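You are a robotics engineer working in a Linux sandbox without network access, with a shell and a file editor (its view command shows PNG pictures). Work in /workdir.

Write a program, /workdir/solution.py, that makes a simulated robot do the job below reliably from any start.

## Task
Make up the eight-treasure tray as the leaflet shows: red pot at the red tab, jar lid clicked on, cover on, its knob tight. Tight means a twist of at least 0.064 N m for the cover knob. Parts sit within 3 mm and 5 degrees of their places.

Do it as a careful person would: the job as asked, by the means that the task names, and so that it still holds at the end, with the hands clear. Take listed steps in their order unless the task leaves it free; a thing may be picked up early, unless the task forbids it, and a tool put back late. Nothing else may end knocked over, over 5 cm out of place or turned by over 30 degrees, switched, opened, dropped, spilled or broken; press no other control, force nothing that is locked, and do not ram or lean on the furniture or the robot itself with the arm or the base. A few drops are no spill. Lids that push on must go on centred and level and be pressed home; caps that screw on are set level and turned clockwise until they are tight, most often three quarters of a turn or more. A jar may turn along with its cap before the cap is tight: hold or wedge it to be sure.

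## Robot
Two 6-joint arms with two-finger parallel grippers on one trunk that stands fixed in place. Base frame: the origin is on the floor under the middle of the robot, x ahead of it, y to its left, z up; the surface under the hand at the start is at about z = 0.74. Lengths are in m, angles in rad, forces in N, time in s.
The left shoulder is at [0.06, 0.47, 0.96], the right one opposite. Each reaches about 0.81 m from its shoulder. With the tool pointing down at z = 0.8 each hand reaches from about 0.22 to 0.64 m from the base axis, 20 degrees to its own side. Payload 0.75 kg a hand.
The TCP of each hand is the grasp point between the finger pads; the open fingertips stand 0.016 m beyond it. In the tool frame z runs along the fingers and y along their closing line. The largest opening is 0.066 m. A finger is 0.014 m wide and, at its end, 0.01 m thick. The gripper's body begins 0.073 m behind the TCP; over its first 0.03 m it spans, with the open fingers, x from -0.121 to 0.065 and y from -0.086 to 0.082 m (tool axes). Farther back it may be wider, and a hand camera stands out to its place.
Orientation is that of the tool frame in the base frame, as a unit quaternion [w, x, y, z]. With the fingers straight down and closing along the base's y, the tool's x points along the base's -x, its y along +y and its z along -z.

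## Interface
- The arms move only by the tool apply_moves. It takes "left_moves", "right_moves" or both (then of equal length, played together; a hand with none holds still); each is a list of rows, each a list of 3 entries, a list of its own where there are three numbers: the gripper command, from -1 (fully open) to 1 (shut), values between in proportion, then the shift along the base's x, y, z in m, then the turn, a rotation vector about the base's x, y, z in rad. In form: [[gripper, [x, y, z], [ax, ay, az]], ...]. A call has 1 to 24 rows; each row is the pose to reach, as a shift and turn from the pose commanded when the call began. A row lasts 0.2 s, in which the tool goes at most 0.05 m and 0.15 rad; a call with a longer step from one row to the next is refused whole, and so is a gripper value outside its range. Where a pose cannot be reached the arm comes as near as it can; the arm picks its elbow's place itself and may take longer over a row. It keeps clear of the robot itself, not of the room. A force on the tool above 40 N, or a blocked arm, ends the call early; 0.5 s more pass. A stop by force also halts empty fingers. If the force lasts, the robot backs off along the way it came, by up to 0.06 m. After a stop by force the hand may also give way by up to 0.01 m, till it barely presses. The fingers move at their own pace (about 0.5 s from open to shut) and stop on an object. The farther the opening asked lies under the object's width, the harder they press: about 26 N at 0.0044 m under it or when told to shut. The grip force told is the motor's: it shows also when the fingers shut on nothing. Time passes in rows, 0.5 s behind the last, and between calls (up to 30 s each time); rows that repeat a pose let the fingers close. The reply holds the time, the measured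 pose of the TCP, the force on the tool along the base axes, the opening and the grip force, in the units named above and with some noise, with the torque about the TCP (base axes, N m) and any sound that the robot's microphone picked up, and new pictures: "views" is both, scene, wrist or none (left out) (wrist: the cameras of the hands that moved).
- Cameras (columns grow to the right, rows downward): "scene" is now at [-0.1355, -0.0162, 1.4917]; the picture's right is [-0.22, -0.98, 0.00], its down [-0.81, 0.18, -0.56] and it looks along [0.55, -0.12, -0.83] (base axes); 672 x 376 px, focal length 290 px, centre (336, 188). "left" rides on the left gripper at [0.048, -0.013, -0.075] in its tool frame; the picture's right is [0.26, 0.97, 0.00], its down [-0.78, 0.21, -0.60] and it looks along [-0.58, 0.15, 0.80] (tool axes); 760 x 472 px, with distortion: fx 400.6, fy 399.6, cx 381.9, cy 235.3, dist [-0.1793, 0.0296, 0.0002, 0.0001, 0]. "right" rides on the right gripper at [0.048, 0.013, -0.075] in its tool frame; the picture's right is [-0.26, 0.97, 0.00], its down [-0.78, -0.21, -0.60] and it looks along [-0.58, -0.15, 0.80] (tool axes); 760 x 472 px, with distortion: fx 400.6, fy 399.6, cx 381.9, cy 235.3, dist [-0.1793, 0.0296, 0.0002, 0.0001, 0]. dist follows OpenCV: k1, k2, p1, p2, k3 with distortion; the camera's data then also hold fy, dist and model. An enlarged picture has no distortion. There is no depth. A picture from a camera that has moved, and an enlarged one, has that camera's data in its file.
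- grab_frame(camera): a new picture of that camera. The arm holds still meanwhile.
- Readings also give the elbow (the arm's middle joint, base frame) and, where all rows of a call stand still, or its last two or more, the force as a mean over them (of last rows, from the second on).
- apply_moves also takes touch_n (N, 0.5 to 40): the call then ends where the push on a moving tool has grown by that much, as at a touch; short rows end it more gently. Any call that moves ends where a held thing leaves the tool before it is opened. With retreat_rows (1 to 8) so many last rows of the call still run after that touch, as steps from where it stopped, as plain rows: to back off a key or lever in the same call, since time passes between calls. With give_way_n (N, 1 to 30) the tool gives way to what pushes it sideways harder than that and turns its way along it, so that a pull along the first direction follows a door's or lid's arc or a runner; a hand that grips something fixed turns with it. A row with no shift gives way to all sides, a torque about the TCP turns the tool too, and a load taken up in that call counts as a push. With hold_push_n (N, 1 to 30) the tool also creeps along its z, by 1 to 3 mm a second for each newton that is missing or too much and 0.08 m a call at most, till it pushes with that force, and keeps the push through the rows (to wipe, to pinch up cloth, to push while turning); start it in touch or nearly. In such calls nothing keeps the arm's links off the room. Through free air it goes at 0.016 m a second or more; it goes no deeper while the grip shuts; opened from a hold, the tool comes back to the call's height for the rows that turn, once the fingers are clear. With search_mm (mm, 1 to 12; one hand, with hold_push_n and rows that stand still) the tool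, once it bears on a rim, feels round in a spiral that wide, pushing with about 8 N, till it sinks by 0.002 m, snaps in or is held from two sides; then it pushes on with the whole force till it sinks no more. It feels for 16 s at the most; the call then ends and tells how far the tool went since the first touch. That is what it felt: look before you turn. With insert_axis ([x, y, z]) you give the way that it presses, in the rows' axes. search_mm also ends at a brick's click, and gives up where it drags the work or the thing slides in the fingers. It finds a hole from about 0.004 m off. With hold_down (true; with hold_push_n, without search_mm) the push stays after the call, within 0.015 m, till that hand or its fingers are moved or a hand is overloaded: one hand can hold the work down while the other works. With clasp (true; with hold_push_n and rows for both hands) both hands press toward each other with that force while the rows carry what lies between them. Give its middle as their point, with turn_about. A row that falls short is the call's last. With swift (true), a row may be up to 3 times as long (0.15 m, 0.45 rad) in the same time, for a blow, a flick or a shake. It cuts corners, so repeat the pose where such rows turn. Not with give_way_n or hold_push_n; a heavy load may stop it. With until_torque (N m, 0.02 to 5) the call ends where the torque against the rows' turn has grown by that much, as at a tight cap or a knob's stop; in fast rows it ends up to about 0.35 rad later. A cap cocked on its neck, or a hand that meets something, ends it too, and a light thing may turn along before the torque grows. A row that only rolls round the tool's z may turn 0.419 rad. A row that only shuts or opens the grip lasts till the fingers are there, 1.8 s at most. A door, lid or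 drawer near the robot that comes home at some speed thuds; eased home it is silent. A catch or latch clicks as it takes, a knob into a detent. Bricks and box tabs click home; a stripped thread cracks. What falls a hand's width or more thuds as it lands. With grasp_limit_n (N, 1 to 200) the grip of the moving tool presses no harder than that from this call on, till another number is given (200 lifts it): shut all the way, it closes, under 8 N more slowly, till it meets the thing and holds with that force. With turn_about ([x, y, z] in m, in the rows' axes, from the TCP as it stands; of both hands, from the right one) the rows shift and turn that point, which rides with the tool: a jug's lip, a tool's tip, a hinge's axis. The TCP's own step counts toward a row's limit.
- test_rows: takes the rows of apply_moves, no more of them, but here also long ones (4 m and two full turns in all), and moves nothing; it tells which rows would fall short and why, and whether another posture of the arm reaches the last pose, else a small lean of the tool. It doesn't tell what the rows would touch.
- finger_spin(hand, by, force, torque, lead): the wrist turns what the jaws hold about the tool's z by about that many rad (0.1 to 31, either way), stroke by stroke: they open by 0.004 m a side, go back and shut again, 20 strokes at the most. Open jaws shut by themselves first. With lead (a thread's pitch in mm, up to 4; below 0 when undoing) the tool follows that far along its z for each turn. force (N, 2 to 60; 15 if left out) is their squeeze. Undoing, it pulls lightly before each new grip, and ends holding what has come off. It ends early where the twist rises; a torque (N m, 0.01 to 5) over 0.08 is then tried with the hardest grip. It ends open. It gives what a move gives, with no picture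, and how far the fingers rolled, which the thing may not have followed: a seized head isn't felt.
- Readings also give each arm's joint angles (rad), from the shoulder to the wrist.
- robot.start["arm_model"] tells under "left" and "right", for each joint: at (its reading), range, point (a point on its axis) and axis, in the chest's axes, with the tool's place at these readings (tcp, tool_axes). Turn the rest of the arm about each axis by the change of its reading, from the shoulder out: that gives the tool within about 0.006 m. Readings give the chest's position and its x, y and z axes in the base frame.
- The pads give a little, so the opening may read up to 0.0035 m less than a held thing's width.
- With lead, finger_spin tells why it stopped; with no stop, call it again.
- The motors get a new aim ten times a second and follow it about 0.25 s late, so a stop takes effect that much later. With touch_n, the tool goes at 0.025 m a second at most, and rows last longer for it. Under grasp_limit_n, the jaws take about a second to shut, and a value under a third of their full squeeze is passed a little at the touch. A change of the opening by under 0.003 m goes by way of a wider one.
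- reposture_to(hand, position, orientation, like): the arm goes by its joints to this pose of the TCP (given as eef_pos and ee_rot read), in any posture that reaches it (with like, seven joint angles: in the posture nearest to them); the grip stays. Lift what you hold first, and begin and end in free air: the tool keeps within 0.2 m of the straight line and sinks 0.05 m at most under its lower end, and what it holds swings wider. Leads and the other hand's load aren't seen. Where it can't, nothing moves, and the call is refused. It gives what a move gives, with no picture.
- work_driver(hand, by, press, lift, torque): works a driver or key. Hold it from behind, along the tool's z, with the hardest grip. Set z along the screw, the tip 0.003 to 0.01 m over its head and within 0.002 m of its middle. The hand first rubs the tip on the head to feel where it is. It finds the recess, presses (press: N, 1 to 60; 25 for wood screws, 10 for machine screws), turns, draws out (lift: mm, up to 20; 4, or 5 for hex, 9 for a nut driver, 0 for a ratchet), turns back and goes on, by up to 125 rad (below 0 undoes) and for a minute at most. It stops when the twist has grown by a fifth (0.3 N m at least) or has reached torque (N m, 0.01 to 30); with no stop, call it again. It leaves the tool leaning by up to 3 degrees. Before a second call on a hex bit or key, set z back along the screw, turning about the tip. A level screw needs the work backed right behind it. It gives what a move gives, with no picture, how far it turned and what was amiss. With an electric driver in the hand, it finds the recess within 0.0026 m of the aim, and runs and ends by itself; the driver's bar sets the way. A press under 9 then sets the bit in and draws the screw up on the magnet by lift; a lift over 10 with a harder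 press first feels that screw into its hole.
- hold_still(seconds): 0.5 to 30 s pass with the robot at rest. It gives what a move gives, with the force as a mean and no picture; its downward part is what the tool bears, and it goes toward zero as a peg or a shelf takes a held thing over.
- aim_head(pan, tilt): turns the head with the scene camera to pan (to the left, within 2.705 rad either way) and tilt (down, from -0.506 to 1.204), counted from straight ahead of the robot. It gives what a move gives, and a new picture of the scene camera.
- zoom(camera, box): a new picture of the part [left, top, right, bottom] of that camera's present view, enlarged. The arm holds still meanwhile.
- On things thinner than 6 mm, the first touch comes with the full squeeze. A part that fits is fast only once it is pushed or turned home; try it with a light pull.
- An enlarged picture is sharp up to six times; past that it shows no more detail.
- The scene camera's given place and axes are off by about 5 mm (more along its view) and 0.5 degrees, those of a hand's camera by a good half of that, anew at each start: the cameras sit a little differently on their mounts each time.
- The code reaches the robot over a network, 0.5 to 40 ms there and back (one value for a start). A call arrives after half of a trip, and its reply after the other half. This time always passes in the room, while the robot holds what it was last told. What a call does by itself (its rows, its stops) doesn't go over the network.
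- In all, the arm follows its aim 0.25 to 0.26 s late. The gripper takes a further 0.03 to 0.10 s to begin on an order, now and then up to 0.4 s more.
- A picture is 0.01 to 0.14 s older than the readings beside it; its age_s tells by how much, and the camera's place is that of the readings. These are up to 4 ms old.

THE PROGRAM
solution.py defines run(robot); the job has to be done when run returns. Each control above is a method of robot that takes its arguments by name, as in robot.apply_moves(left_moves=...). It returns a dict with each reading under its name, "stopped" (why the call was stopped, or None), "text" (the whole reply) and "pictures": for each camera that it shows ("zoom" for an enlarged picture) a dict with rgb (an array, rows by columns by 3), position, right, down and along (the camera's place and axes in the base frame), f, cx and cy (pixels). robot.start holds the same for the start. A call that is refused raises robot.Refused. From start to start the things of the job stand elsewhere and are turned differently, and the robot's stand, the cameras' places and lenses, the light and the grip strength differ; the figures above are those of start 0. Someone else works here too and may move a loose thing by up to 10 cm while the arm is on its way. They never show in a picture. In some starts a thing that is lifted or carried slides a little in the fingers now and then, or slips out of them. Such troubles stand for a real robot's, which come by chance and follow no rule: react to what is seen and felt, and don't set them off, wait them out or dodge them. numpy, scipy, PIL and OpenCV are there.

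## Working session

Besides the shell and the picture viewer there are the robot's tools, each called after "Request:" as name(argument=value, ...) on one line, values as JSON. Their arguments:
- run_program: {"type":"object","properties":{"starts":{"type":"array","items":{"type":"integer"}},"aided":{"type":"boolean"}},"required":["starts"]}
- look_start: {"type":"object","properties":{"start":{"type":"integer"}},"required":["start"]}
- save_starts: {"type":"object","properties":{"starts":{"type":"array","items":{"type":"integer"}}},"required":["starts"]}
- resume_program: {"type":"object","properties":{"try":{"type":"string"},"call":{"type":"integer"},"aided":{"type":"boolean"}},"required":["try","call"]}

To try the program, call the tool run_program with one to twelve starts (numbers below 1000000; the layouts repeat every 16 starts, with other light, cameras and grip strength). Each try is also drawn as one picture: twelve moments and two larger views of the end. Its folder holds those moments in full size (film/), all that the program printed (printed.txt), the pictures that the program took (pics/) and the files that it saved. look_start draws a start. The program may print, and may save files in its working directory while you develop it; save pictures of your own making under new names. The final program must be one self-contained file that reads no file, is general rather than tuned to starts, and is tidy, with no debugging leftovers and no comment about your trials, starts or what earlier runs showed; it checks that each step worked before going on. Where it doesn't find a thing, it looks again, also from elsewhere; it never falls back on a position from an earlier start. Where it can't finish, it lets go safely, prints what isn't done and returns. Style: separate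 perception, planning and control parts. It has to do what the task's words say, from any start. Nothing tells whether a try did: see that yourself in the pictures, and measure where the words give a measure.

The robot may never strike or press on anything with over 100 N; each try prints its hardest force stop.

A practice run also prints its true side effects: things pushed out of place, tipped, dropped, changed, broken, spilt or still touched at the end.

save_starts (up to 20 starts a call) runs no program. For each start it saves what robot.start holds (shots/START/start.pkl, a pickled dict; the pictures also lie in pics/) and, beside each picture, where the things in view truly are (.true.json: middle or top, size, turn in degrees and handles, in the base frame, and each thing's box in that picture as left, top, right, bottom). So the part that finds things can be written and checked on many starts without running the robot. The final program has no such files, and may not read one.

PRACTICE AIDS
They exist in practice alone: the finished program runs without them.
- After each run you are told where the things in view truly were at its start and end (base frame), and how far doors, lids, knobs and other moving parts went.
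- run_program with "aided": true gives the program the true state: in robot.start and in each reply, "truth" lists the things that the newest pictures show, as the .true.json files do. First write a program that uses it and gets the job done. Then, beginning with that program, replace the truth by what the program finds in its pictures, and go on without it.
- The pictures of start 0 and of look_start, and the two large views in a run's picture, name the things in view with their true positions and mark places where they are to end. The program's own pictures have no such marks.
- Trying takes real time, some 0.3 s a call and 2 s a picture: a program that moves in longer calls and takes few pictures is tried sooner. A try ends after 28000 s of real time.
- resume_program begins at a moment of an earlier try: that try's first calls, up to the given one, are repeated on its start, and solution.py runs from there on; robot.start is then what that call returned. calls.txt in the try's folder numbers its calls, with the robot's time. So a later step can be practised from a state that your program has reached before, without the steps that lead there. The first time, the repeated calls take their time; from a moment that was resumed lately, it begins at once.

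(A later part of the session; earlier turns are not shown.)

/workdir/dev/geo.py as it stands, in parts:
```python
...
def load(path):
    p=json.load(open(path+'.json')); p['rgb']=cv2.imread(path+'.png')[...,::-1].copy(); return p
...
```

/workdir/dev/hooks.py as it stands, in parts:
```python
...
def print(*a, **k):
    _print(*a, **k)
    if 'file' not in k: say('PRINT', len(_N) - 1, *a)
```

```bash
cd /workdir; cat dev/st.py dev/hooks.py; grep -E "PRINT|AMISS|DROP" runs/027_start68/dev.txt | cut -c1-260 | head -40; ls runs/027_start68 | head -80
```

```text
"""load a saved state offline"""
exec(open('/workdir/dev/geo2.py').read())
import types,os,base64,zlib,re,time
_cwd=os.getcwd(); os.chdir('/workdir/tmp'); exec(open('/workdir/dev/hooks.py').read()); os.chdir(_cwd)
np.set_printoptions(precision=2,suppress=True,linewidth=200)
RESUME_AT=0
def state(d,n):
    s=int(re.search(r'start(\d+)',d).group(1))%16
    start=pickle.load(open(f'/workdir/shots/{s}/start.pkl','rb')); raw=open(f'/workdir/runs/{d}/state{n}.pkl','rb').read()
    start.update(pickle.loads(raw)['readings'])
    return load_state(types.SimpleNamespace(start=start),base64.b64encode(zlib.compress(raw)))
def desc(l): return '%s%s lean %.0f w %.0f'%(l.arm.side[0].upper(),'' if l.spot is None else ' >%s'%show(l.spot),np.arcsin(l.grip[2,0])/-DEG,l.width*1e3)


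# ---- development only ----
import pickle, time
np.set_printoptions(precision=1, suppress=True, linewidth=220)
_N = [0]
_LOG = open('dev.txt', 'w')
def say(*a):
    print(*a, file=_LOG, flush=True)
def mm(v): return np.round(np.asarray(v) * 1e3, 1)
def show(T): return '%s %s' % (mm(T[:3, 3] - TABLE_Z * UP), np.round(vector_of(T[:3, :3]) / DEG, 1))
def draw(view, fit, scale=1):
    im = np.clip(view.image * 190, 0, 255).astype(np.uint8)[..., ::-1].copy()
    im[view.blind > 0] = im[view.blind > 0] * 0.7 + [60, 0, 0]
    for s in fit.sightings:
        if s.view is not view: continue
        px, _ = s.in_picture(); m, w = s.misses(2.0); ok = (abs(m) < 1.3) & (w > 0.15)
        for u, o in zip(px, ok):
            cv2.circle(im, tuple(np.round(u * 16).astype(int)), 14, (0, 255, 0) if o else (255, 0, 255), -1, cv2.LINE_AA, 4)
    return im
_NAMES = {'tray': 'lacquer tray', 'cover': 'tray cover'}
def true_of(link, thing):
    for t in link.readings.get('truth') or []:
        if t['name'] == _NAMES.get(thing.name, thing.name.replace(' pot', ' snack pot')): return t
Eyes.hand_view = property(lambda self: self.last_views[0])
_look = Eyes.look
_PICS = []
def look(self, arm, *doubtful, with_head=False):
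    before = arm.tool; t0 = time.process_time()
    state = dict(poses=[t.pose for t in self.kit.things], placed=[t.placed for t in self.kit.things], side=arm.side, shoulder=arm.chain.shoulder, joints=arm.joints, gap=arm.gap,
                 cal=(arm.calibration.state.copy(), arm.calibration.covariance.copy(), arm.calibration.last_joints), mount=arm.mount, hold=arm.hold,
                 load=arm.load and arm.load.name, doubtful=[t.name for t in doubtful])
    head = (self.head.pose, self.head.doubt, {k: (v if k != 'rgb' else v.shape) for k, v in self.head_picture.items()}); _PICS.clear()
    amiss = _look(self, arm, *doubtful, with_head=with_head); _N[0] += 1
    enc = lambda p: {k: (v if k != 'rgb' else cv2.imencode('.png', v)[1]) for k, v in p.items()}
    if with_head: state.update(head=head, zoom=enc(_PICS[-1][0]['zoom']))
    state.update(picture=enc(_PICS[-1 - with_head][0][arm.side]), white=self.hand_view.white, truth=_PICS[-1][1],
                 after=[t.pose for t in self.kit.things], camera=self.hand_view.camera.pose)
    pickle.dump(state, open('look%03d.pkl' % _N[0], 'wb'))
    cv2.imwrite('look%03d.jpg' % _N[0], np.vstack([np.pad(draw(v, self.fit), ((0, 0), (0, 760 - v.size[0]), (0, 0))) for v in self.fit.views]))
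    d = twist_between(before, arm.tool)
    say('  look%03d t=%.0f %s corr' % (_N[0], self.link.readings['time_s'], arm.side), mm(d[:3]), np.round(d[3:] / DEG, 1), 'sd', mm(np.sqrt(np.diag(self.hand_view.camera.covariance))[:3]),
        ' '.join('%s:%d/%d' % (t.name.replace('seed ', '').replace('jar ', '').replace('cover ', '')[:3], self.fit.support(t)[0], self.fit.expected(t)) for t in self.kit.found() if self.fit.expected(t) > 10),
        'AMISS %s' % [t.name for t in amiss] if amiss else '', '%.1fs' % (time.process_time() - t0))
    return amiss
Eyes.look = look
def tsay(link, *things):
    for th in things:
        t = true_of(link, th)
        say('     ', th.name, 'est', show(th.pose) if th.pose is not None else None, 'true', t and (t['centre'], t['yaw'], t['tilt'], t['foot_top_z']))
_call = Link.call
def call(self, control, **a):
    r = _call(self, control, **a); _N.append(0)
    if control == 'grab_frame' and (g := np.mean(r['pictures'][a['camera']]['rgb'].min(axis=2) >= 250)) > 0.05: say('    glare %.2f' % g)
    if control in ('zoom', 'grab_frame'): _PICS.append((r['pictures'], r.get('truth')))
    extra = [l for l in r['text'].split('\n') if not l.startswith(('time_s', 'left_', 'right_', 'chest', 'head pan', 'left joints', 'right joints', 'taken')) and l.strip()]
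    if (extra and control != 'zoom') or r.get('stopped'): say('  call', len(_N) - 1, control, r.get('stopped'), extra)
    return r
Link.call = call
def traced(cls, name):
    f = getattr(cls, name)
    def g(self, *a, **k):
        leg = a[0] if a and isinstance(a[0], Leg) else None
        say('[%d] %s' % (len(_N) - 1, name), '%s %s lean %.0f %s' % (leg.thing.name, leg.arm.side, np.arcsin(leg.grip[2, 0]) / -DEG, '' if leg.spot is None else show(leg.spot)) if leg and name in ('reach',) else '')
        r = f(self, *a, **k)
        if leg and name in ('take', 'let_go', 'lower_in'):
            say('   ', name, 'done gap %.1f' % (leg.arm.gap * 1e3), 'F', leg.arm.reading('contact_force'), 'h %.1f' % (self.height_of(leg) * 1e3) if name == 'lower_in' else 'rel ' + show(raised(inverse(self.goal_of(leg)) @ leg.thing.pose, TABLE_Z)) if name == 'let_go' else ''); tsay(self.eyes.link, leg.thing)
        return r
    setattr(cls, name, g)
for _n in ('reach', 'take', 'let_go', 'lower_in', 'press_lid', 'run_down', 'tighten', 'get_clear'): traced(Hands, _n)
_settle = Arm.settle
def settle(self, pose, *a, **k):
    n = len(_N); m = self.miss(pose); _settle(self, pose, *a, **k); say('    settle %.1f -> %s in %d' % (m * 1e3, mm(twist_between(self.tool, pose)), len(_N) - n))
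Arm.settle = settle
_JOB = []
_ji = Job.__init__
def ji(self, robot): _ji(self, robot); _JOB.append(self)
Job.__init__ = ji
def save_state(H):
    st = dict(things=[(t.pose, t.placed) for t in H.kit.things], foreign=H.eyes.foreign, bench=np.packbits(H.planner.bench), head=(H.eyes.head.pose, H.eyes.head.doubt, {k: (v if k != 'rgb' else v.shape) for k, v in H.eyes.head_picture.items()}),
              arms=[{k: v for k, v in vars(a).items() if k not in ('link', 'load', 'chain', 'calibration')} | dict(cal={k: v for k, v in vars(a.calibration).items() if k != 'chain'}, load=a.load and a.load.name) for a in H.arms],
              readings={k: v for k, v in H.eyes.link.readings.items() if k not in ('pictures', 'truth')}, working=H.working and H.working.side, sounds=H.eyes.link.sounds, shifted=_JOB[-1].tray_shifted, settled=_JOB[-1].tray_settled)
    pickle.dump(st, open('state%d.pkl' % (len(_N) - 1), 'wb'))
def load_state(robot, blob):
    import base64, zlib
    st = pickle.loads(zlib.decompress(base64.b64decode(blob)))
    link = Link(robot); link.readings = st['readings'] | link.readings; kit = Kit(); eyes = Eyes(link, kit); eyes.foreign = st['foreign']
    eyes.head = Body(st['head'][0], doubt=st['head'][1]); eyes.head_picture = st['head'][2] | dict(rgb=np.full(st['head'][2]['rgb'], 128, np.uint8))
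    for t, (p, pl) in zip(kit.things, st['things']): t.pose, t.placed = p, pl
    arms = []
    for d in st['arms']:
        a = Arm.__new__(Arm); vars(a).update(d); a.link = link; a.chain = Chain(a.side, link.readings); a.calibration = Calibration(a.chain); vars(a.calibration).update(d['cal'])
        a.load = next((t for t in kit.things if t.name == d['load']), None); arms.append(a)
    pl = Planner(kit, arms, eyes); pl.bench = np.unpackbits(st['bench'])[:pl.bench.size].reshape(pl.bench.shape)
    H = Hands(kit, arms, eyes, pl); H.working = next((a for a in arms if a.side == st['working']), None); link.sounds = st.get('sounds', [])
    _N.extend([0] * RESUME_AT)
    job = Job.__new__(Job); job.link, job.kit, job.eyes, job.arms, job.planner, job.hands = link, kit, eyes, arms, pl, H
    job.ready = True; job.knob_tight = False; job.tray_shifted = st.get('shifted', np.zeros(3)); job.tray_settled = st.get('settled', kit.tray.pose[:3, 3])
    _JOB.append(job)
    return job
_reach = Hands.reach
def reach(self, leg): save_state(self); _reach(self, leg)
Hands.reach = reach
_MOVES = []
_follow = Arm.follow
def follow(self, path, speed, force=np.zeros(3), free=True):
    rec = dict(side=self.side, q0=self.joints, aim0=self.chain.solve(self.aim), path=np.array(path), speed=speed, force=force, free=free, bias=self.bias.copy(), load=self.load and self.load.name, call=len(_N), shoulder=self.chain.shoulder)
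    _follow(self, path, speed, force, free)
    rec.update(q1=self.joints, aim1=self.chain.solve(self.aim), F=self.reading('contact_force'), T=self.reading('torque')); _MOVES.append(rec)
    if np.any(force): say('     push', -force[2], self.reading('contact_force'), mm(self.tool[:3, 3]))
    if not free and self.load and self.load.name == 'cover knob' and speed == 0.015: say('     hop h %.1f' % (_JOB[-1].hands.height_of(Leg(self.load, self, None, 0.01)) * 1e3), mm((self.tool @ self.hold - _JOB[-1].kit.place_of(self.load))[:3, 3]), self.reading('contact_force'))
    if len(_MOVES) % 10 == 0: pickle.dump(_MOVES, open('moves.pkl', 'wb'))
Arm.follow = follow
_glance = Eyes.glance
def glance(self, middle, load=None):
    t0 = time.process_time(); moved = _glance(self, middle, load); say('  glance', [t.name for t in moved], '%.1fs' % (time.process_time() - t0)); tsay(self.link, *moved); return moved
Eyes.glance = glance
_twist = Arm.twist
def twist(self):
    t = _twist(self); say('    twist %.3f gap %.1f grasp %.1f' % (t, self.gap * 1e3, self.reading('grasp_force'))); return t
Arm.twist = twist
_tb = Hands.turn_back
def tb(self, leg):
    _tb(self, leg); k, c, t = (true_of(self.eyes.link, x) for x in (self.kit.knob, self.kit.cover, self.kit.tray))
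    say('    stroke: travel %.1f' % (self.kit.knob_travel() * 1e3), k and (k['centre'], k['yaw'], k['foot_top_z'][0]), c and (c['yaw'], c['tilt']), t and (t['centre'], t['yaw']))
Hands.turn_back = tb
_st = Planner.strokes
def strokes(self, knob):
    leg, swing = _st(self, knob); say('strokes', leg.arm.side, 'swing %.0f' % (swing / DEG)); return leg, swing
Planner.strokes = strokes
_sv = Eyes.survey
def survey(self):
    before = [t.pose for t in self.kit.things]; t0 = time.process_time(); _sv(self); say('[%d] survey %.1fs' % (len(_N) - 1, time.process_time() - t0))
    if any(b is not None for b in before): tsay(self.link, *[t for t, b in zip(self.kit.things, before) if b is None or t.pose is None or length((b - t.pose)[:3, 3]) > 0.005])
Eyes.survey = survey
_print = print
def print(*a, **k):
    _print(*a, **k)
    if 'file' not in k: say('PRINT', len(_N) - 1, *a)
  look001 t=15 left corr [13.  -9.4 -0.6] [-3.8  2.8  5.6] sd [1.6 3.9 1.6] tra:274/279 AMISS ['red pot', 'orange pot', 'purple pot', 'blue pot', 'green pot', 'cover'] 0.8s
  look002 t=23 right corr [19.5 -7.   0. ] [-2.7 -1.7  1.6] sd [0.7 1.1 0.7] red:62/112 tea:219/220 yel:214/215 pin:180/183 jar:103/154 lid:48/48 kno:84/87 AMISS ['blue pot'] 0.7s
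  look004 t=37 left corr [ 0.3  0.5 -0.1] [ 0.  -0.  -0.1] sd [0.5 0.5 0.3] tra:128/151 red:56/73 pur:154/172 gre:15/15 cov:30/30 AMISS ['blue pot'] 0.4s
PRINT 21 Planning anew: the blue pot has been moved.
PRINT 102 Could not put the jar lid in its place: no way found to bring the jar lid to its place.
PRINT 110 Could not put the jar lid in its place: no way found to bring the jar lid to its place.
PRINT 114 Could not put the jar lid in its place: no way found to bring the jar lid to its place.
PRINT 118 Could not put the jar lid in its place: no way found to bring the jar lid to its place.
PRINT 122 Could not put the jar lid in its place: no way found to bring the jar lid to its place.
PRINT 126 Could not put the jar lid in its place: no way found to bring the jar lid to its place.
PRINT 130 Could not put the jar lid in its place: no way found to bring the jar lid to its place.
PRINT 134 Could not put the jar lid in its place: no way found to bring the jar lid to its place.
PRINT 138 Could not put the jar lid in its place: no way found to bring the jar lid to its place.
PRINT 142 Could not put the jar lid in its place: no way found to bring the jar lid to its place.
PRINT 150 Not done: put the jar lid in its place; click the jar lid on; put the red pot in its place; put the teal pot in its place; put the orange pot in its place; put the purple pot in its place; put the yellow pot in its place; put the blue pot in its plac
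calls.txt
dev.txt
film
film.png
look001.jpg
look001.pkl
look002.jpg
look002.pkl
look003.jpg
look003.pkl
look004.jpg
look004.pkl
look005.jpg
look005.pkl
look006.jpg
look006.pkl
look007.jpg
look007.pkl
look008.jpg
look008.pkl
look009.jpg
look009.pkl
look010.jpg
look010.pkl
look011.jpg
look011.pkl
look012.jpg
look012.pkl
look013.jpg
look013.pkl
look014.jpg
look014.pkl
look015.jpg
look015.pkl
look016.jpg
look016.pkl
look017.jpg
look017.pkl
look018.jpg
look018.pkl
look019.jpg
look019.pkl
moves.pkl
pics
printed.txt
solution.py
state14.pkl
state21.pkl
state38.pkl
state70.pkl
survey110.pkl
survey114.pkl
survey118.pkl
survey122.pkl
survey126.pkl
survey130.pkl
survey134.pkl
survey138.pkl
survey142.pkl
survey146.pkl
survey150.pkl
survey9.pkl
```

```bash
cd /workdir; head -90 runs/027_start68/dev.txt | cut -c1-300; python3 -c "
import json
for t in json.load(open('shots/4/pics/000_scene.true.json')) if 0 else []: print(t)
"; ls shots/4 shots/4/pics; cat runs/027_start68/printed.txt | tail -30 | cut -c1-300
```

```text
[9] survey 5.4s
  look001 t=15 left corr [13.  -9.4 -0.6] [-3.8  2.8  5.6] sd [1.6 3.9 1.6] tra:274/279 AMISS ['red pot', 'orange pot', 'purple pot', 'blue pot', 'green pot', 'cover'] 0.8s
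  look002 t=23 right corr [19.5 -7.   0. ] [-2.7 -1.7  1.6] sd [0.7 1.1 0.7] red:62/112 tea:219/220 yel:214/215 pin:180/183 jar:103/154 lid:48/48 kno:84/87 AMISS ['blue pot'] 0.7s
[14] take 
[14] reach blue pot left lean -0 [423.5  24.3   0. ] [  -0.   -0. -150.]
  look003 t=34 left corr [ 3.3 -0.5  4.5] [-0.3  0.5  0.1] sd [0.5 0.6 0.2] tra:192/208 red:100/131 pur:131/169 blu:125/141 gre:96/105 cov:82/88  0.7s
  glance [] 0.5s
  look004 t=37 left corr [ 0.3  0.5 -0.1] [ 0.  -0.  -0.1] sd [0.5 0.5 0.3] tra:128/151 red:56/73 pur:154/172 gre:15/15 cov:30/30 AMISS ['blue pot'] 0.4s
  glance ['blue pot'] 0.6s
      blue pot est [423.6  30.7   0. ] [  0.    0.  -11.6] true ([0.405, 0.039, 0.765], -102.0, 0, [0.74, 0.791])
PRINT 21 Planning anew: the blue pot has been moved.
[21] take 
[21] reach tray left lean 10 [589.4  78.2   0. ] [  -0.    -0.  -179.9]
  look005 t=45 left corr [ 1.4 -0.   0.1] [-0.2  0.2 -0.1] sd [0.9 0.8 0.3] tra:155/211 tea:213/213 blu:118/126 jar:55/103 lid:44/45  0.6s
  glance [] 0.3s
  look006 t=47 left corr [0.4 0.2 0.5] [-0.1  0.  -0.1] sd [0.8 0.7 0.2] tra:101/158 tea:180/186 blu:66/73 jar:55/120 lid:34/35  0.6s
    settle 2.1 -> [ 0.3 -0.6  1.6 -3.5 -4.2 -2.8] in 1
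    settle 0.9 -> [-0.   0.7 -0.9  1.7 -2.9  7.5] in 0
  look007 t=51 left corr [0.3 0.2 0.2] [0.2 0.1 0. ] sd [0.8 0.8 0.4] tra:48/66 tea:52/55 blu:36/42  1.4s
    take done gap 8.8 F [-2.5, 1.8, 5.1] 
      tray est [632.1  66.8  -0.2] [  1.4  -1.1 179.9] true ([0.605, 0.075, 0.755], -90.0, 0, [0.74, 0.771])
[34] let_go 
  look008 t=64 left corr [-0.2  0.2 -0.1] [-0.  -0.1 -0.1] sd [0.8 0.7 0.4] tra:159/222 red:19/21 tea:139/142 blu:66/66 pin:25/25 jar:80/162 lid:16/16  0.6s
    let_go done gap 25.0 F [3.9, -3.5, -0.5] rel [-0.6 -2.2  0. ] [ 0.  -0.  -0.3]
      tray est [590.   80.4   0. ] [  0.    0.  179.8] true ([0.562, 0.089, 0.755], -90.0, 0, [0.74, 0.771])
[38] take 
[38] reach seed jar right lean -0 [ 430. -140.    0.] [ 0.  0. 45.]
  look009 t=74 right corr [ 2.6  2.5 -0.6] [-0.2 -0.1  0.5] sd [0.7 0.8 0.6] red:19/26 tea:100/101 yel:212/222 jar:119/153 lid:29/29 kno:85/86  0.3s
  glance [] 0.3s
  look010 t=76 right corr [ 0.2 -0.2  0.2] [-0.1  0.1 -0.1] sd [0.6 0.7 0.6] tea:72/75 yel:212/225 jar:106/151 lid:30/30 kno:85/88  0.3s
    settle 3.6 -> [-0.9  0.  -0.  -1.4  4.2  0.2] in 3
    settle 0.7 -> [ 0.2  0.5  0.9  0.9  2.8 -1.4] in 0
  look011 t=83 right corr [ 0.5 -0.   0. ] [ 0.  -0.1  0. ] sd [0.7 0.7 0.7] tea:48/49 yel:83/90 jar:97/121 lid:20/20 kno:44/46  0.2s
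    take done gap 55.0 F [-0.6, -0.9, 2.7] 
      seed jar est [ 516.7 -246.6   -1.3] [-0.1 -0.1 -2.4] true ([0.498, -0.238, 0.764], -157.0, 0, [0.74, 0.787])
  look012 t=88 right corr [-1.7 -3.2  0.1] [-0.1  0.3 -0.1] sd [0.7 0.6 0.6] tra:204/247 red:36/37 tea:94/95 pur:126/129 yel:29/32 blu:92/97 jar:70/121  1.0s
  glance [] 0.6s
[66] let_go 
  look013 t=104 right corr [ 0.1 -0.2  0. ] [-0. -0.  0.] sd [0.6 0.5 0.4] tra:259/307 red:142/142 tea:75/75 pur:209/218 yel:32/38 blu:122/131 gre:43/49 cov:34/34 jar:127/153  0.4s
    let_go done gap 65.8 F [2.9, 3.3, -0.5] rel [ 0.2 -0.7 -0. ] [ 0.  -0.   3.1]
      seed jar est [ 430.7 -140.4   -0. ] [ 0.  -0.  48.1] true ([0.413, -0.132, 0.763], -109.0, 0, [0.74, 0.787])
[70] take 
[70] reach seed jar left lean 35 
  look014 t=116 left corr [-1.6  2.1 -1.9] [-0.  -0.1  0. ] sd [0.6 0.7 0.2] tra:46/58 red:99/103 tea:78/81 pin:75/102 jar:114/151 lid:50/50 kno:86/88  0.6s
  glance [] 0.3s
  look015 t=120 left corr [-0.5 -0.3  0.6] [-0.1  0.1 -0. ] sd [0.7 0.6 0.4] red:20/25 tea:66/68 pin:51/61 jar:106/132 lid:50/50 kno:86/88  0.2s
    settle 2.9 -> [ 0.4 -0.5  2.5 -1.4  2.4  2.2] in 2
    settle 2.4 -> [ 0.8  0.6 -0.2 -0.3 -1.6  5.9] in 1
  look016 t=127 left corr [ 0.2 -0.2 -0.5] [-0.1 -0.1 -0.1] sd [0.8 0.6 0.4] tra:0/11 red:33/48 tea:26/27 pin:11/12 jar:112/135 lid:47/47 kno:67/76  0.5s
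    take done gap 54.8 F [2.7, -5.6, 0.7] 
      seed jar est [ 430.3 -140.    -0.3] [-0.2 -0.  55.2] true ([0.412, -0.132, 0.764], -109.0, 0, [0.74, 0.787])
  look017 t=134 left corr [-0.6 -1.8 -0.2] [-0.4  0.3  0.2] sd [0.5 0.5 0.1] tra:421/454 red:43/44 tea:57/57 pur:44/44 yel:63/72 blu:22/22 pin:14/14 cov:216/234 jar:165/211 kno:16/18  0.5s
[89] lower_in 
  look018 t=136 left corr [ 0.2 -0.1  0.2] [ 0.1 -0.  -0.1] sd [0.4 0.4 0.1] tra:428/461 red:41/42 tea:42/42 pur:54/54 yel:80/91 blu:29/29 gre:14/14 cov:169/197 jar:151/210 kno:15/16  0.8s
    settle 1.4 -> [-0.4  0.1  0.3 -0.6 -2.9 -1.6] in 3
    lower_in done gap 54.9 F [-3.7, 1.7, 0.7] h -0.4
      seed jar est [588.6  82.1  27.4] [ 0.1 -0.1 45.3] true ([0.57, 0.089, 0.77], -120.0, 0, [0.746, 0.793])
[97] let_go 
  look019 t=146 left corr [-0.7  0.4  0.1] [ 0.1 -0.   0. ] sd [0.4 0.4 0.1] tra:538/606 red:95/97 tea:43/43 pur:54/54 yel:127/138 blu:36/36 gre:14/14 cov:131/134 jar:222/260 kno:16/18  0.6s
    let_go done gap 65.9 F [4.4, -2.9, -1.7] rel [ 0. -1.  0.] [-0.   0.   0.2]
      seed jar est [589.3  80.3   6. ] [ 0.   0.  45.4] true ([0.571, 0.089, 0.769], -119.0, 0, [0.746, 0.793])
PRINT 102 Could not put the jar lid in its place: no way found to bring the jar lid to its place.
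[102] get_clear 
[110] survey 1.8s
PRINT 110 Could not put the jar lid in its place: no way found to bring the jar lid to its place.
[110] get_clear 
[114] survey 1.9s
PRINT 114 Could not put the jar lid in its place: no way found to bring the jar lid to its place.
[114] get_clear 
[118] survey 1.7s
PRINT 118 Could not put the jar lid in its place: no way found to bring the jar lid to its place.
[118] get_clear 
[122] survey 1.9s
PRINT 122 Could not put the jar lid in its place: no way found to bring the jar lid to its place.
[122] get_clear 
[126] survey 1.6s
PRINT 126 Could not put the jar lid in its place: no way found to bring the jar lid to its place.
[126] get_clear 
[130] survey 1.7s
PRINT 130 Could not put the jar lid in its place: no way found to bring the jar lid to its place.
[130] get_clear 
[134] survey 1.8s
PRINT 134 Could not put the jar lid in its place: no way found to bring the jar lid to its place.
[134] get_clear 
[138] survey 2.2s
PRINT 138 Could not put the jar lid in its place: no way found to bring the jar lid to its place.
[138] get_clear 
[142] survey 2.1s
PRINT 142 Could not put the jar lid in its place: no way found to bring the jar lid to its place.
[142] get_clear 
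shots/4:
pics
start.pkl

shots/4/pics:
000_left.json
000_left.png
000_left.true.json
000_right.json
000_right.png
000_right.true.json
000_scene.json
000_scene.png
000_scene.true.json
Planning anew: the blue pot has been moved.
Could not put the jar lid in its place: no way found to bring the jar lid to its place.
Could not put the jar lid in its place: no way found to bring the jar lid to its place.
Could not put the jar lid in its place: no way found to bring the jar lid to its place.
Could not put the jar lid in its place: no way found to bring the jar lid to its place.
Could not put the jar lid in its place: no way found to bring the jar lid to its place.
Could not put the jar lid in its place: no way found to bring the jar lid to its place.
Could not put the jar lid in its place: no way found to bring the jar lid to its place.
Could not put the jar lid in its place: no way found to bring the jar lid to its place.
Could not put the jar lid in its place: no way found to bring the jar lid to its place.
Could not put the jar lid in its place: no way found to bring the jar lid to its place.
Not done: put the jar lid in its place; click the jar lid on; put the red pot in its place; put the teal pot in its place; put the orange pot in its place; put the purple pot in its place; put the yellow pot in its place; put the blue pot in its place; put the pink pot in its place; put the green po
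```

View /workdir/runs/027_start68/film.png

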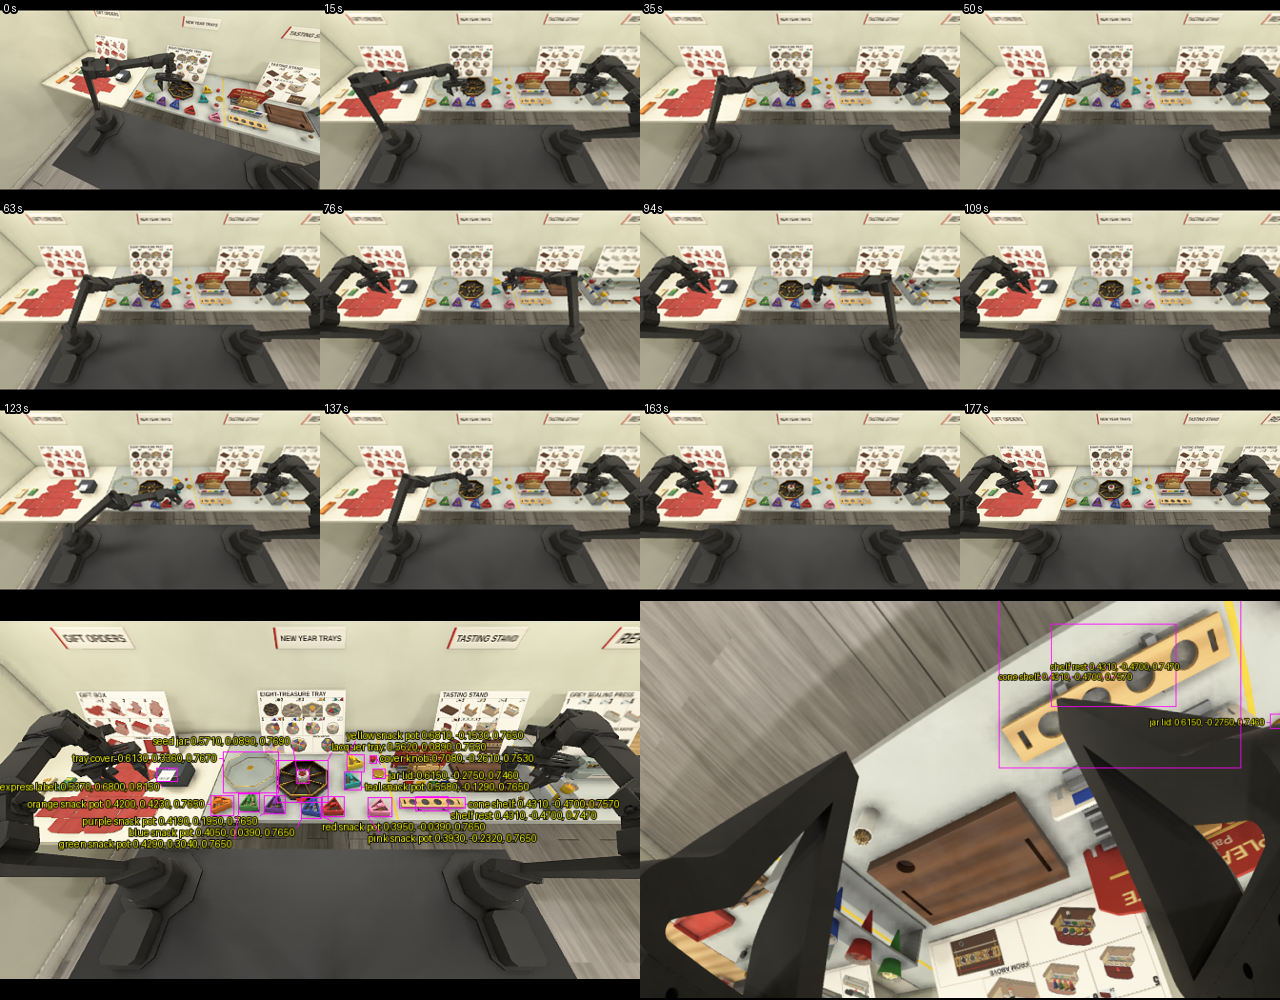

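```bash
cd /workdir; cat src/22_things.py src/24_search.py
```

```text
# ======================================================================================================
# The things of the job
# ======================================================================================================

def level_doubt(shift, turn):
    return np.diag([shift, shift, 1e-5, 1e-5, 1e-5, turn]) ** 2


def free_doubt(shift, turn):
    return np.diag([shift] * 3 + [turn] * 3) ** 2


def doubt_along(shift):
    return np.outer(np.r_[shift, 0, 0, 0], np.r_[shift, 0, 0, 0])


RESTING, SOUGHT = level_doubt(0.001, 1 * DEG), level_doubt(0.008, 6 * DEG)
SEATED, UNSETTLED = level_doubt(0.0003, 0.3 * DEG), free_doubt(0.0025, 2 * DEG)
ASKEW = free_doubt(0.006, 6 * DEG)


def held_doubt(tool):
    """Between the fingers a thing slides and swivels more easily than it gives way along their closing line."""
    axes = block_diag(tool[:3, :3], tool[:3, :3])
    return axes @ np.diag([0.003, 0.001, 0.003, 0.5 * DEG, 1.5 * DEG, 0.7 * DEG]) ** 2 @ axes.T


def lies_askew(pose):
    return tilt_of(pose) > 3 * DEG or pose[2, 3] > TABLE_Z + 0.003


class Handle:
    """Where a thing is gripped: above `place`, whose z is the lowest that the fingertips may come, with the fingers
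    closing across one of the `widths`, which are spread evenly round the thing, starting along its y. The open fingers
    leave `play` on either side."""

    def __init__(self, place, widths, play):
        self.place, self.widths, self.play = np.array(place, float), widths, play
        self.widest_gap = self.gap_for(max(widths))

    def gap_for(self, width):
        return min(WIDEST_GAP, width + 2 * self.play)


class Thing(Body):
    """`period` is the turn after which it looks the same (0: round), and `blot` the paint, width and height of the
    patch of colour by which it is first found. `lookalikes` are moves in its own frame after which it looks much the same.
    `depth` is how far it sinks into or over something at its place.

    For a fall: `sides` are the azimuths of the sides on which it can lie, and `deck` is the height at which other things
    lie on it. Each of its `pinches` is a width and a frame whose y runs across that width.
    """

    def __init__(self, name, shape, period, blot, handle, depth=0.0, sides=(), deck=0.02, pinches=(), lookalikes=()):
        super().__init__(None, shape, RESTING)
        self.name, self.period, self.blot, self.handle, self.depth, self.deck = name, period, blot, handle, depth, deck
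        self.height, self.lookalikes, self.placed = shape.hull.corners[:, 2].max(), lookalikes, False
        self.upright = pose_of(handle.place * [-1, -1, 0])
        self.lying = [self.resting(rot_y(np.pi / 2) @ rot_z(-side * DEG)) for side in sides]
        self.pinches = [(width, pose_of(handle.place + 0.006 * UP, rot_z(2 * np.pi * k / len(handle.widths))))
                        for k, width in enumerate(handle.widths)] + list(pinches)

    def resting(self, rotation):
        """Its pose when it rests, turned so, with its middle over the origin."""
        corners = self.shape.hull.corners @ rotation.T
        return pose_of(-np.r_[corners.mean(axis=0)[:2], corners[:, 2].min()], rotation)

    @property
    def askew(self):
        """Whether it lies anywhere but upright on the table or in its place."""
        return not self.placed and lies_askew(self.pose)

    def corners(self):
        return carry(self.pose, self.shape.hull.corners)


class Kit:
    """The things of the job, and their places in the tray as the leaflet shows them."""

    def __init__(self):
        self.tray = Thing("tray", tray_shape(), np.pi / 4, ("black", 0.22, 0.015), Handle((0, 0.1125, 0.014), [0.009] * 2, 0.008))
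        base_to_top = [(POT_TOP, pose_of([x, y, POT_TOP / 2], rot_x(sign * np.pi / 2)))
                       for x, y in ((0.022, 0), (-0.023, 0.024), (-0.023, -0.024)) for sign in (1, -1)]
        lookalikes = [twisted(np.eye(4), np.r_[0, 0, 0, vector_of(rot_z(yaw * DEG) @ rot_x(flip))], POT_MIDDLE)
                      for flip in (0, np.pi) for yaw in (0, 112.5, -112.5) if flip or yaw]
        self.pots = [Thing(f"{paint} pot", pot_shape(paint), 2 * np.pi, (paint, 0.07, 0.022),
                           Handle((-0.0075, 0, 0.036), [0.012, 0.024] * 2, 0.008), TRAY_LIP - TRAY_FLOOR,
                           sides=(67.5, -67.5, 180), pinches=base_to_top, lookalikes=lookalikes) for paint in POT_ORDER]
        self.jar = Thing("seed jar", jar_shape(), 0, ("red", 0.034, 0.040), Handle((0, 0, 0.022), [0.056] * 24, 0.006),
                         TRAY_RIDGE - TRAY_FLOOR, sides=(0,))
        self.lid = Thing("jar lid", lid_shape(), 0, ("gold", 0.056, 0.008), Handle((0, 0, 0.0015), [0.057] * 24, 0.006),
                         JAR_TOP - LID_SEAT)
        self.cover = Thing("cover", cover_shape(), np.pi / 4, ("gold", 0.028, COVER_DISC),
                           Handle((0, 0, COVER_DISC + 0.0005), [0.004] * 24, 0.008), 0.018, deck=COVER_TOP)
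        self.knob = Thing("cover knob", knob_shape(), 0, ("red", 0.03, 0.02), Handle((0, 0, 0.011), [0.029] * 24, 0.007),
                          COVER_STUD - COVER_DISC - KNOB_PERCH, sides=(0,))
        self.things = [self.tray, *self.pots, self.cover, self.jar, self.lid, self.knob]
        self.sequence = [self.jar, self.lid, *self.pots, self.cover, self.knob]

    def found(self):
        return [thing for thing in self.things if thing.pose is not None]

    def others(self, thing):
        return [other for other in self.found() if other is not thing]

    def contents(self, thing):
        return [content for content in self.sequence if content.placed and thing is self.tray]

    def mirroring(self):
        """What mirrors its neighbours in the tray too much to be told from them."""
        return [thing for thing in (self.jar, self.lid) if thing.placed]

    def put(self, thing, pose):
        """Takes note of a thing's new pose; what is in the tray goes along with it."""
        for content in self.contents(thing):
            content.pose = pose @ inverse(thing.pose) @ content.pose
        thing.pose = pose

    def place_of(self, thing):
        if thing in self.pots:
            compartment = turned(self.tray.pose, self.pots.index(thing) * np.pi / 4)
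            return compartment @ pose_of([POT_RADIUS, 0, TRAY_FLOOR], rot_z(np.pi))
        base, height = {self.jar: (self.tray, TRAY_FLOOR), self.lid: (self.jar, LID_SEAT),
                        self.cover: (self.tray, COVER_SEAT), self.knob: (self.cover, COVER_DISC + KNOB_PERCH)}[thing]
        under = base.pose if base is self.tray or base.placed else self.place_of(base)
        return pose_of(carry(under, height * UP), self.tray.pose[:3, :3])

    def sits(self, thing):
        """Whether a thing is in its place. Until it is pressed home the lid may lean a little."""
        offset = inverse(self.place_of(thing)) @ thing.pose
        lowest = -0.003 - THREAD_LENGTH * (thing is self.knob)
        return (length(offset[:2, 3]) < 0.003 and lowest < offset[2, 3] < 0.003 and tilt_of(offset) < (8 if thing is self.lid else 4) * DEG
                and (not thing.period or abs(wrapped(yaw_of(offset), thing.period)) < 4 * DEG))

    def seat(self, thing):
        """Takes note that a thing is in its place, and so level and at a known height; only the knob's may differ."""
        height = thing.pose[2, 3] if thing is self.knob else self.place_of(thing)[2, 3]
        thing.pose, thing.placed = pose_of([*thing.pose[:2, 3], height], rot_z(yaw_of(thing.pose))), True

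    def knob_travel(self):
        return self.place_of(self.knob)[2, 3] - self.knob.pose[2, 3]

# ======================================================================================================
# Perception: finding things, and what else stands on the table
# ======================================================================================================

WORK_AREA = np.array([[0.15, -0.7], [0.9, 0.7]])
LEAFLET_SLOPE = np.tan(60 * DEG)


def table_grid(cell):
    xs, ys = (np.arange(low, high, cell) for low, high in WORK_AREA.T)
    return np.stack(np.meshgrid(xs, ys, [TABLE_Z], indexing="ij"), axis=-1)[:, :, 0]


def blots(view, thing, alike):
    """The places where a view has a patch of the thing's colour and size, beside the things alike; each with its score."""
    paint, width, height = thing.blot
    cell = max(0.003, width / 25)
    grid = table_grid(cell)
    pixels = view.project(grid + height * UP)
    shown = view.holds(pixels)
    match = sampled(view.paint_map(paint) * ~covered(view, alike), pixels) * shown
    if paint != "black":
        match *= ramp(sampled(view.hsv[..., 2], pixels), 0.0, 0.7)
    score = cv2.GaussianBlur(match, (0, 0), width / cell / 4) - cv2.GaussianBlur(match, (0, 0), width / cell / 1.5)
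    peaks = (score == cv2.dilate(score, np.ones((9, 9)))) & (score > 0.06) & shown
    return zip(score[peaks], grid[peaks])


def upright_ways(thing):
    return [rot_z(yaw) for yaw in np.arange(0, thing.period or 0.1, min(15 * DEG, thing.period / 6) or 1)]


def fallen_ways(thing):
    """Rotations in which a thing may have come to rest after a fall: level, leaning on something, on a side or on its head."""
    leans = [rot_of(lean * DEG * axis) for lean, count in ((12, 6), (30, 10)) for axis in ring(1, 0, count)]
    overturned = [rest[:3, :3] for rest in thing.lying] + [rot_y(np.pi)] * bool(thing.lying)
    return ([lean @ way for lean in [np.eye(3), *leans] for way in upright_ways(thing)]
            + [rot_z(yaw * DEG) @ way for way in overturned for yaw in range(0, 360, 15)])


def level_under(view, pixel, others):
    """The height of what a fallen thing lies on, if it shows at a pixel."""
    levels = [other.pose[2, 3] + other.deck for other in others]
    return max([TABLE_Z] + [level for other, level in zip(others, levels)
                            if cv2.pointPolygonTest(footprint(other), view.on_level(pixel, level + 0.012)[:2], True) > -0.005])


def fitted_near(view, thing, place, others, fallen):
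    """Tries the thing's model, turned every way, near a place. Gives the best pose and the share of its edges found."""
    reach = (0.004 + 0.2 * thing.blot[1]) * view.focal[0] / length(place - view.eye)
    step = max(2.0, reach / 7)
    shifts = np.mgrid[-reach:reach + 0.1:step, -reach:reach + 0.1:step].reshape(2, -1).T
    blot, sight = thing.blot[2] * UP, unit(place - view.eye)
    pixel = view.project(place + blot)
    doubt = free_doubt(0.008, 8 * DEG) + doubt_along(0.02 * sight) if fallen else SOUGHT + doubt_along(0.01 * sight)
    level, trials = level_under(view, pixel, others) if fallen else TABLE_Z, []
    for way in fallen_ways(thing) if fallen else upright_ways(thing):
        height = level - ((thing.shape.hull.corners - blot) @ way[2]).min()
        body = Body(pose_of(view.on_level(pixel, height) - way @ blot, way), thing.shape, doubt)
        sighting = Sighting(view, body, [] if fallen else others)
        if len(sighting.edges) >= 15:
            trials.append((sighting.contrast(shifts, 1.5 + step / 2).max() / len(sighting.edges), body))
    best = (None, 0.0)
    for contrast, body in sorted(trials, key=lambda trial: -trial[0])[:16 if fallen else 5 if thing.period > np.pi else 1]:
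        if contrast > 0.05:
            fit = Fit([view], [body], others, fixed_cameras=True).slide([(view, [body])], reach)
            found, share = fit.refine((12, 7, 4, 3) if fallen else (7, 4, 3)).support(body)
            whole = np.mean(view.holds(view.project(carry(body.pose, thing.shape.hull.corners))))
            if found >= 15 and share * np.sqrt(whole) > best[1]:
                best = (come_to_rest(view, body, level), share * np.sqrt(whole))
    return best[1] > 0.4 and better_lookalike(thing, best[0], [view], others) or best


def better_lookalike(thing, pose, views, others):
    """A pose in which the thing looks much as in a given one and suits the views clearly better, with the share of its edges
    found; or None. Edges found count for a pose, and edges missed against it."""
    trials = []
    for change in [np.eye(4), *thing.lookalikes] if thing.lookalikes else []:
        body = Body(pose @ change, thing.shape, ASKEW if lies_askew(pose) else SOUGHT)
        if not trials or carry(body.pose, thing.shape.hull.corners)[:, 2].min() > TABLE_Z - 0.01:
            fit = Fit(views, [body], others, fixed_cameras=True).refine((12, 7, 4, 3))
            found, share = fit.support(body)
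            trials.append((2 * found - fit.expected(body) + (0 if trials else 10 + 0.1 * found), body.pose, share))
    best = max(trials, key=lambda trial: trial[0], default=None)
    return best[1:] if trials and best is not trials[0] and best[2] > 0.5 else None


def come_to_rest(view, body, level):
    """The pose of a body that one view has fitted, moved along the line of sight so that it lies between the table and
    a level."""
    place, lowest = body.pose[:3, 3], carry(body.pose, body.shape.hull.corners)[:, 2].min()
    if level == TABLE_Z and tilt_of(body.pose) < 4 * DEG:
        return standing(view.on_level(view.project(place), TABLE_Z), yaw_of(body.pose))
    return pose_of(view.on_level(view.project(place), place[2] - lowest + np.clip(lowest, TABLE_Z, level + 0.02 * (level > TABLE_Z))),
                   body.pose[:3, :3])


def locate(thing, views, others, near=None, fallen=False):
    """Where the thing stands on the table according to the views, if given not far from a place; or None. If it may have
    fallen, it is also looked for on top of other things, leaning and on its side."""
    taken = [] if fallen else [footprint(other) for other in others]
    alike = [other for other in others if fallen and not other.placed and other.blot[0] in LIKE_PAINTS.get(thing.blot[0], ())]
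    leads = [(score, place, view) for view in views for score, place in blots(view, thing, alike)
             if (near is None or length((place - near)[:2]) < 0.15)
             and all(cv2.pointPolygonTest(outline, place[:2], False) < 0 for outline in taken)]
    best, best_share = None, 0.5
    for _, place, view in sorted(leads, key=lambda lead: -lead[0])[:6 if fallen else 30]:
        pose, share = fitted_near(view, thing, place, others, fallen)
        if share > best_share:
            best, best_share = pose, share
        if best_share > (0.9 if fallen else 0.8):
            break
    return best, best_share


def footprint(thing):
    return cv2.convexHull(thing.corners()[:, :2].astype(np.float32))


def tab_turn(tray, views, others):
    """The turn that brings the tray's x to its red tab, or None if no tab shows."""
    scores = np.zeros(8)
    for view in views:
        red = view.paint_map("red").copy()
        for other in others:
            red *= 1 - view.silhouette(other.pose, other.shape.solids, 1)
        pixels = view.project([carry(turned(tray.pose, k * np.pi / 4), TRAY_TAB) for k in range(8)])
        scores = np.maximum(scores, (sampled(red, pixels) * view.holds(pixels)).mean(axis=1))
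    return scores.argmax() * np.pi / 4 if scores.max() > 0.2 else None


def covered(view, things):
    return np.any([view.silhouette(thing.pose, [thing.shape.hull], 4) for thing in things], axis=0)


def closed(mask, size):
    return cv2.morphologyEx(mask.astype(np.uint8), cv2.MORPH_CLOSE, np.ones((size, size)))


def foreign_heights(views, things, cell):
    """How tall anything that is not part of the job can be at each place of the table: as tall as the upright above
    that place stays on dark or coloured parts of the pictures."""
    grid, rises = table_grid(cell), np.arange(0, 0.151, 0.005)
    foreign, bare = np.zeros((2, len(rises), *grid.shape[:2]), bool)
    for view in views:
        marked = closed(((view.hsv[..., 1] > 0.25) | (view.hsv[..., 2] < 0.6)) & ~covered(view, things), 13)
        for k, rise in enumerate(rises):
            pixels = view.project(grid + rise * UP)
            shown = view.holds(pixels)
            hit = sampled(marked, pixels) > 0
            foreign[k] |= shown & hit
            bare[k] |= shown & ~hit
    standing_part = np.logical_and.accumulate(foreign | ~bare & (rises > 0)[:, None, None], axis=0)
    heights = np.max((standing_part & foreign) * rises[:, None, None], axis=0)
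    heights[grid[..., 0] < min(thing.corners()[:, 0].min() for thing in things)] = 0
    heights = cv2.morphologyEx(heights.astype(np.float32), cv2.MORPH_OPEN, np.ones((2, 2)))
    board = leaflet_heights(views, things, grid)
    return np.where(board > 0, board, heights).astype(np.float32)


def leaflet_heights(views, things, grid):
    """The heights of the leaflet: a wide, printed board that leans back behind the things."""
    printed = np.zeros(grid.shape[:2], np.uint8)
    for view in views:
        known, pixels = covered(view, things), view.project(grid)
        crisp = cv2.morphologyEx(view.image, cv2.MORPH_GRADIENT, np.ones((3, 3))).max(axis=2) > 0.07
        printed |= view.holds(pixels) & (sampled(closed(crisp & ~known, 55) * ~known, pixels) > 0)
    labels = cv2.connectedComponents(cv2.morphologyEx(printed, cv2.MORPH_OPEN, np.ones((21, 21))))[1]
    middle = np.mean([thing.pose[:3, 3] for thing in things], axis=0)
    behind = labels[(grid[..., 0] > middle[0]) & (np.abs(grid[..., 1] - middle[1]) < 0.15) & (labels > 0)]
    if not len(behind):
        return np.zeros(grid.shape[:2])
    board = labels == np.bincount(behind).argmax()
    foot = np.percentile(grid[board.argmax(axis=0), 0, 0][board.any(axis=0)], 20)
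    across = (board & (grid[..., 0] < foot + 0.04)).any(axis=0)
    return across * (grid[..., 0] >= foot) * np.clip((grid[..., 0] - foot) * LEAFLET_SLOPE, 0.013, 0.26)
```

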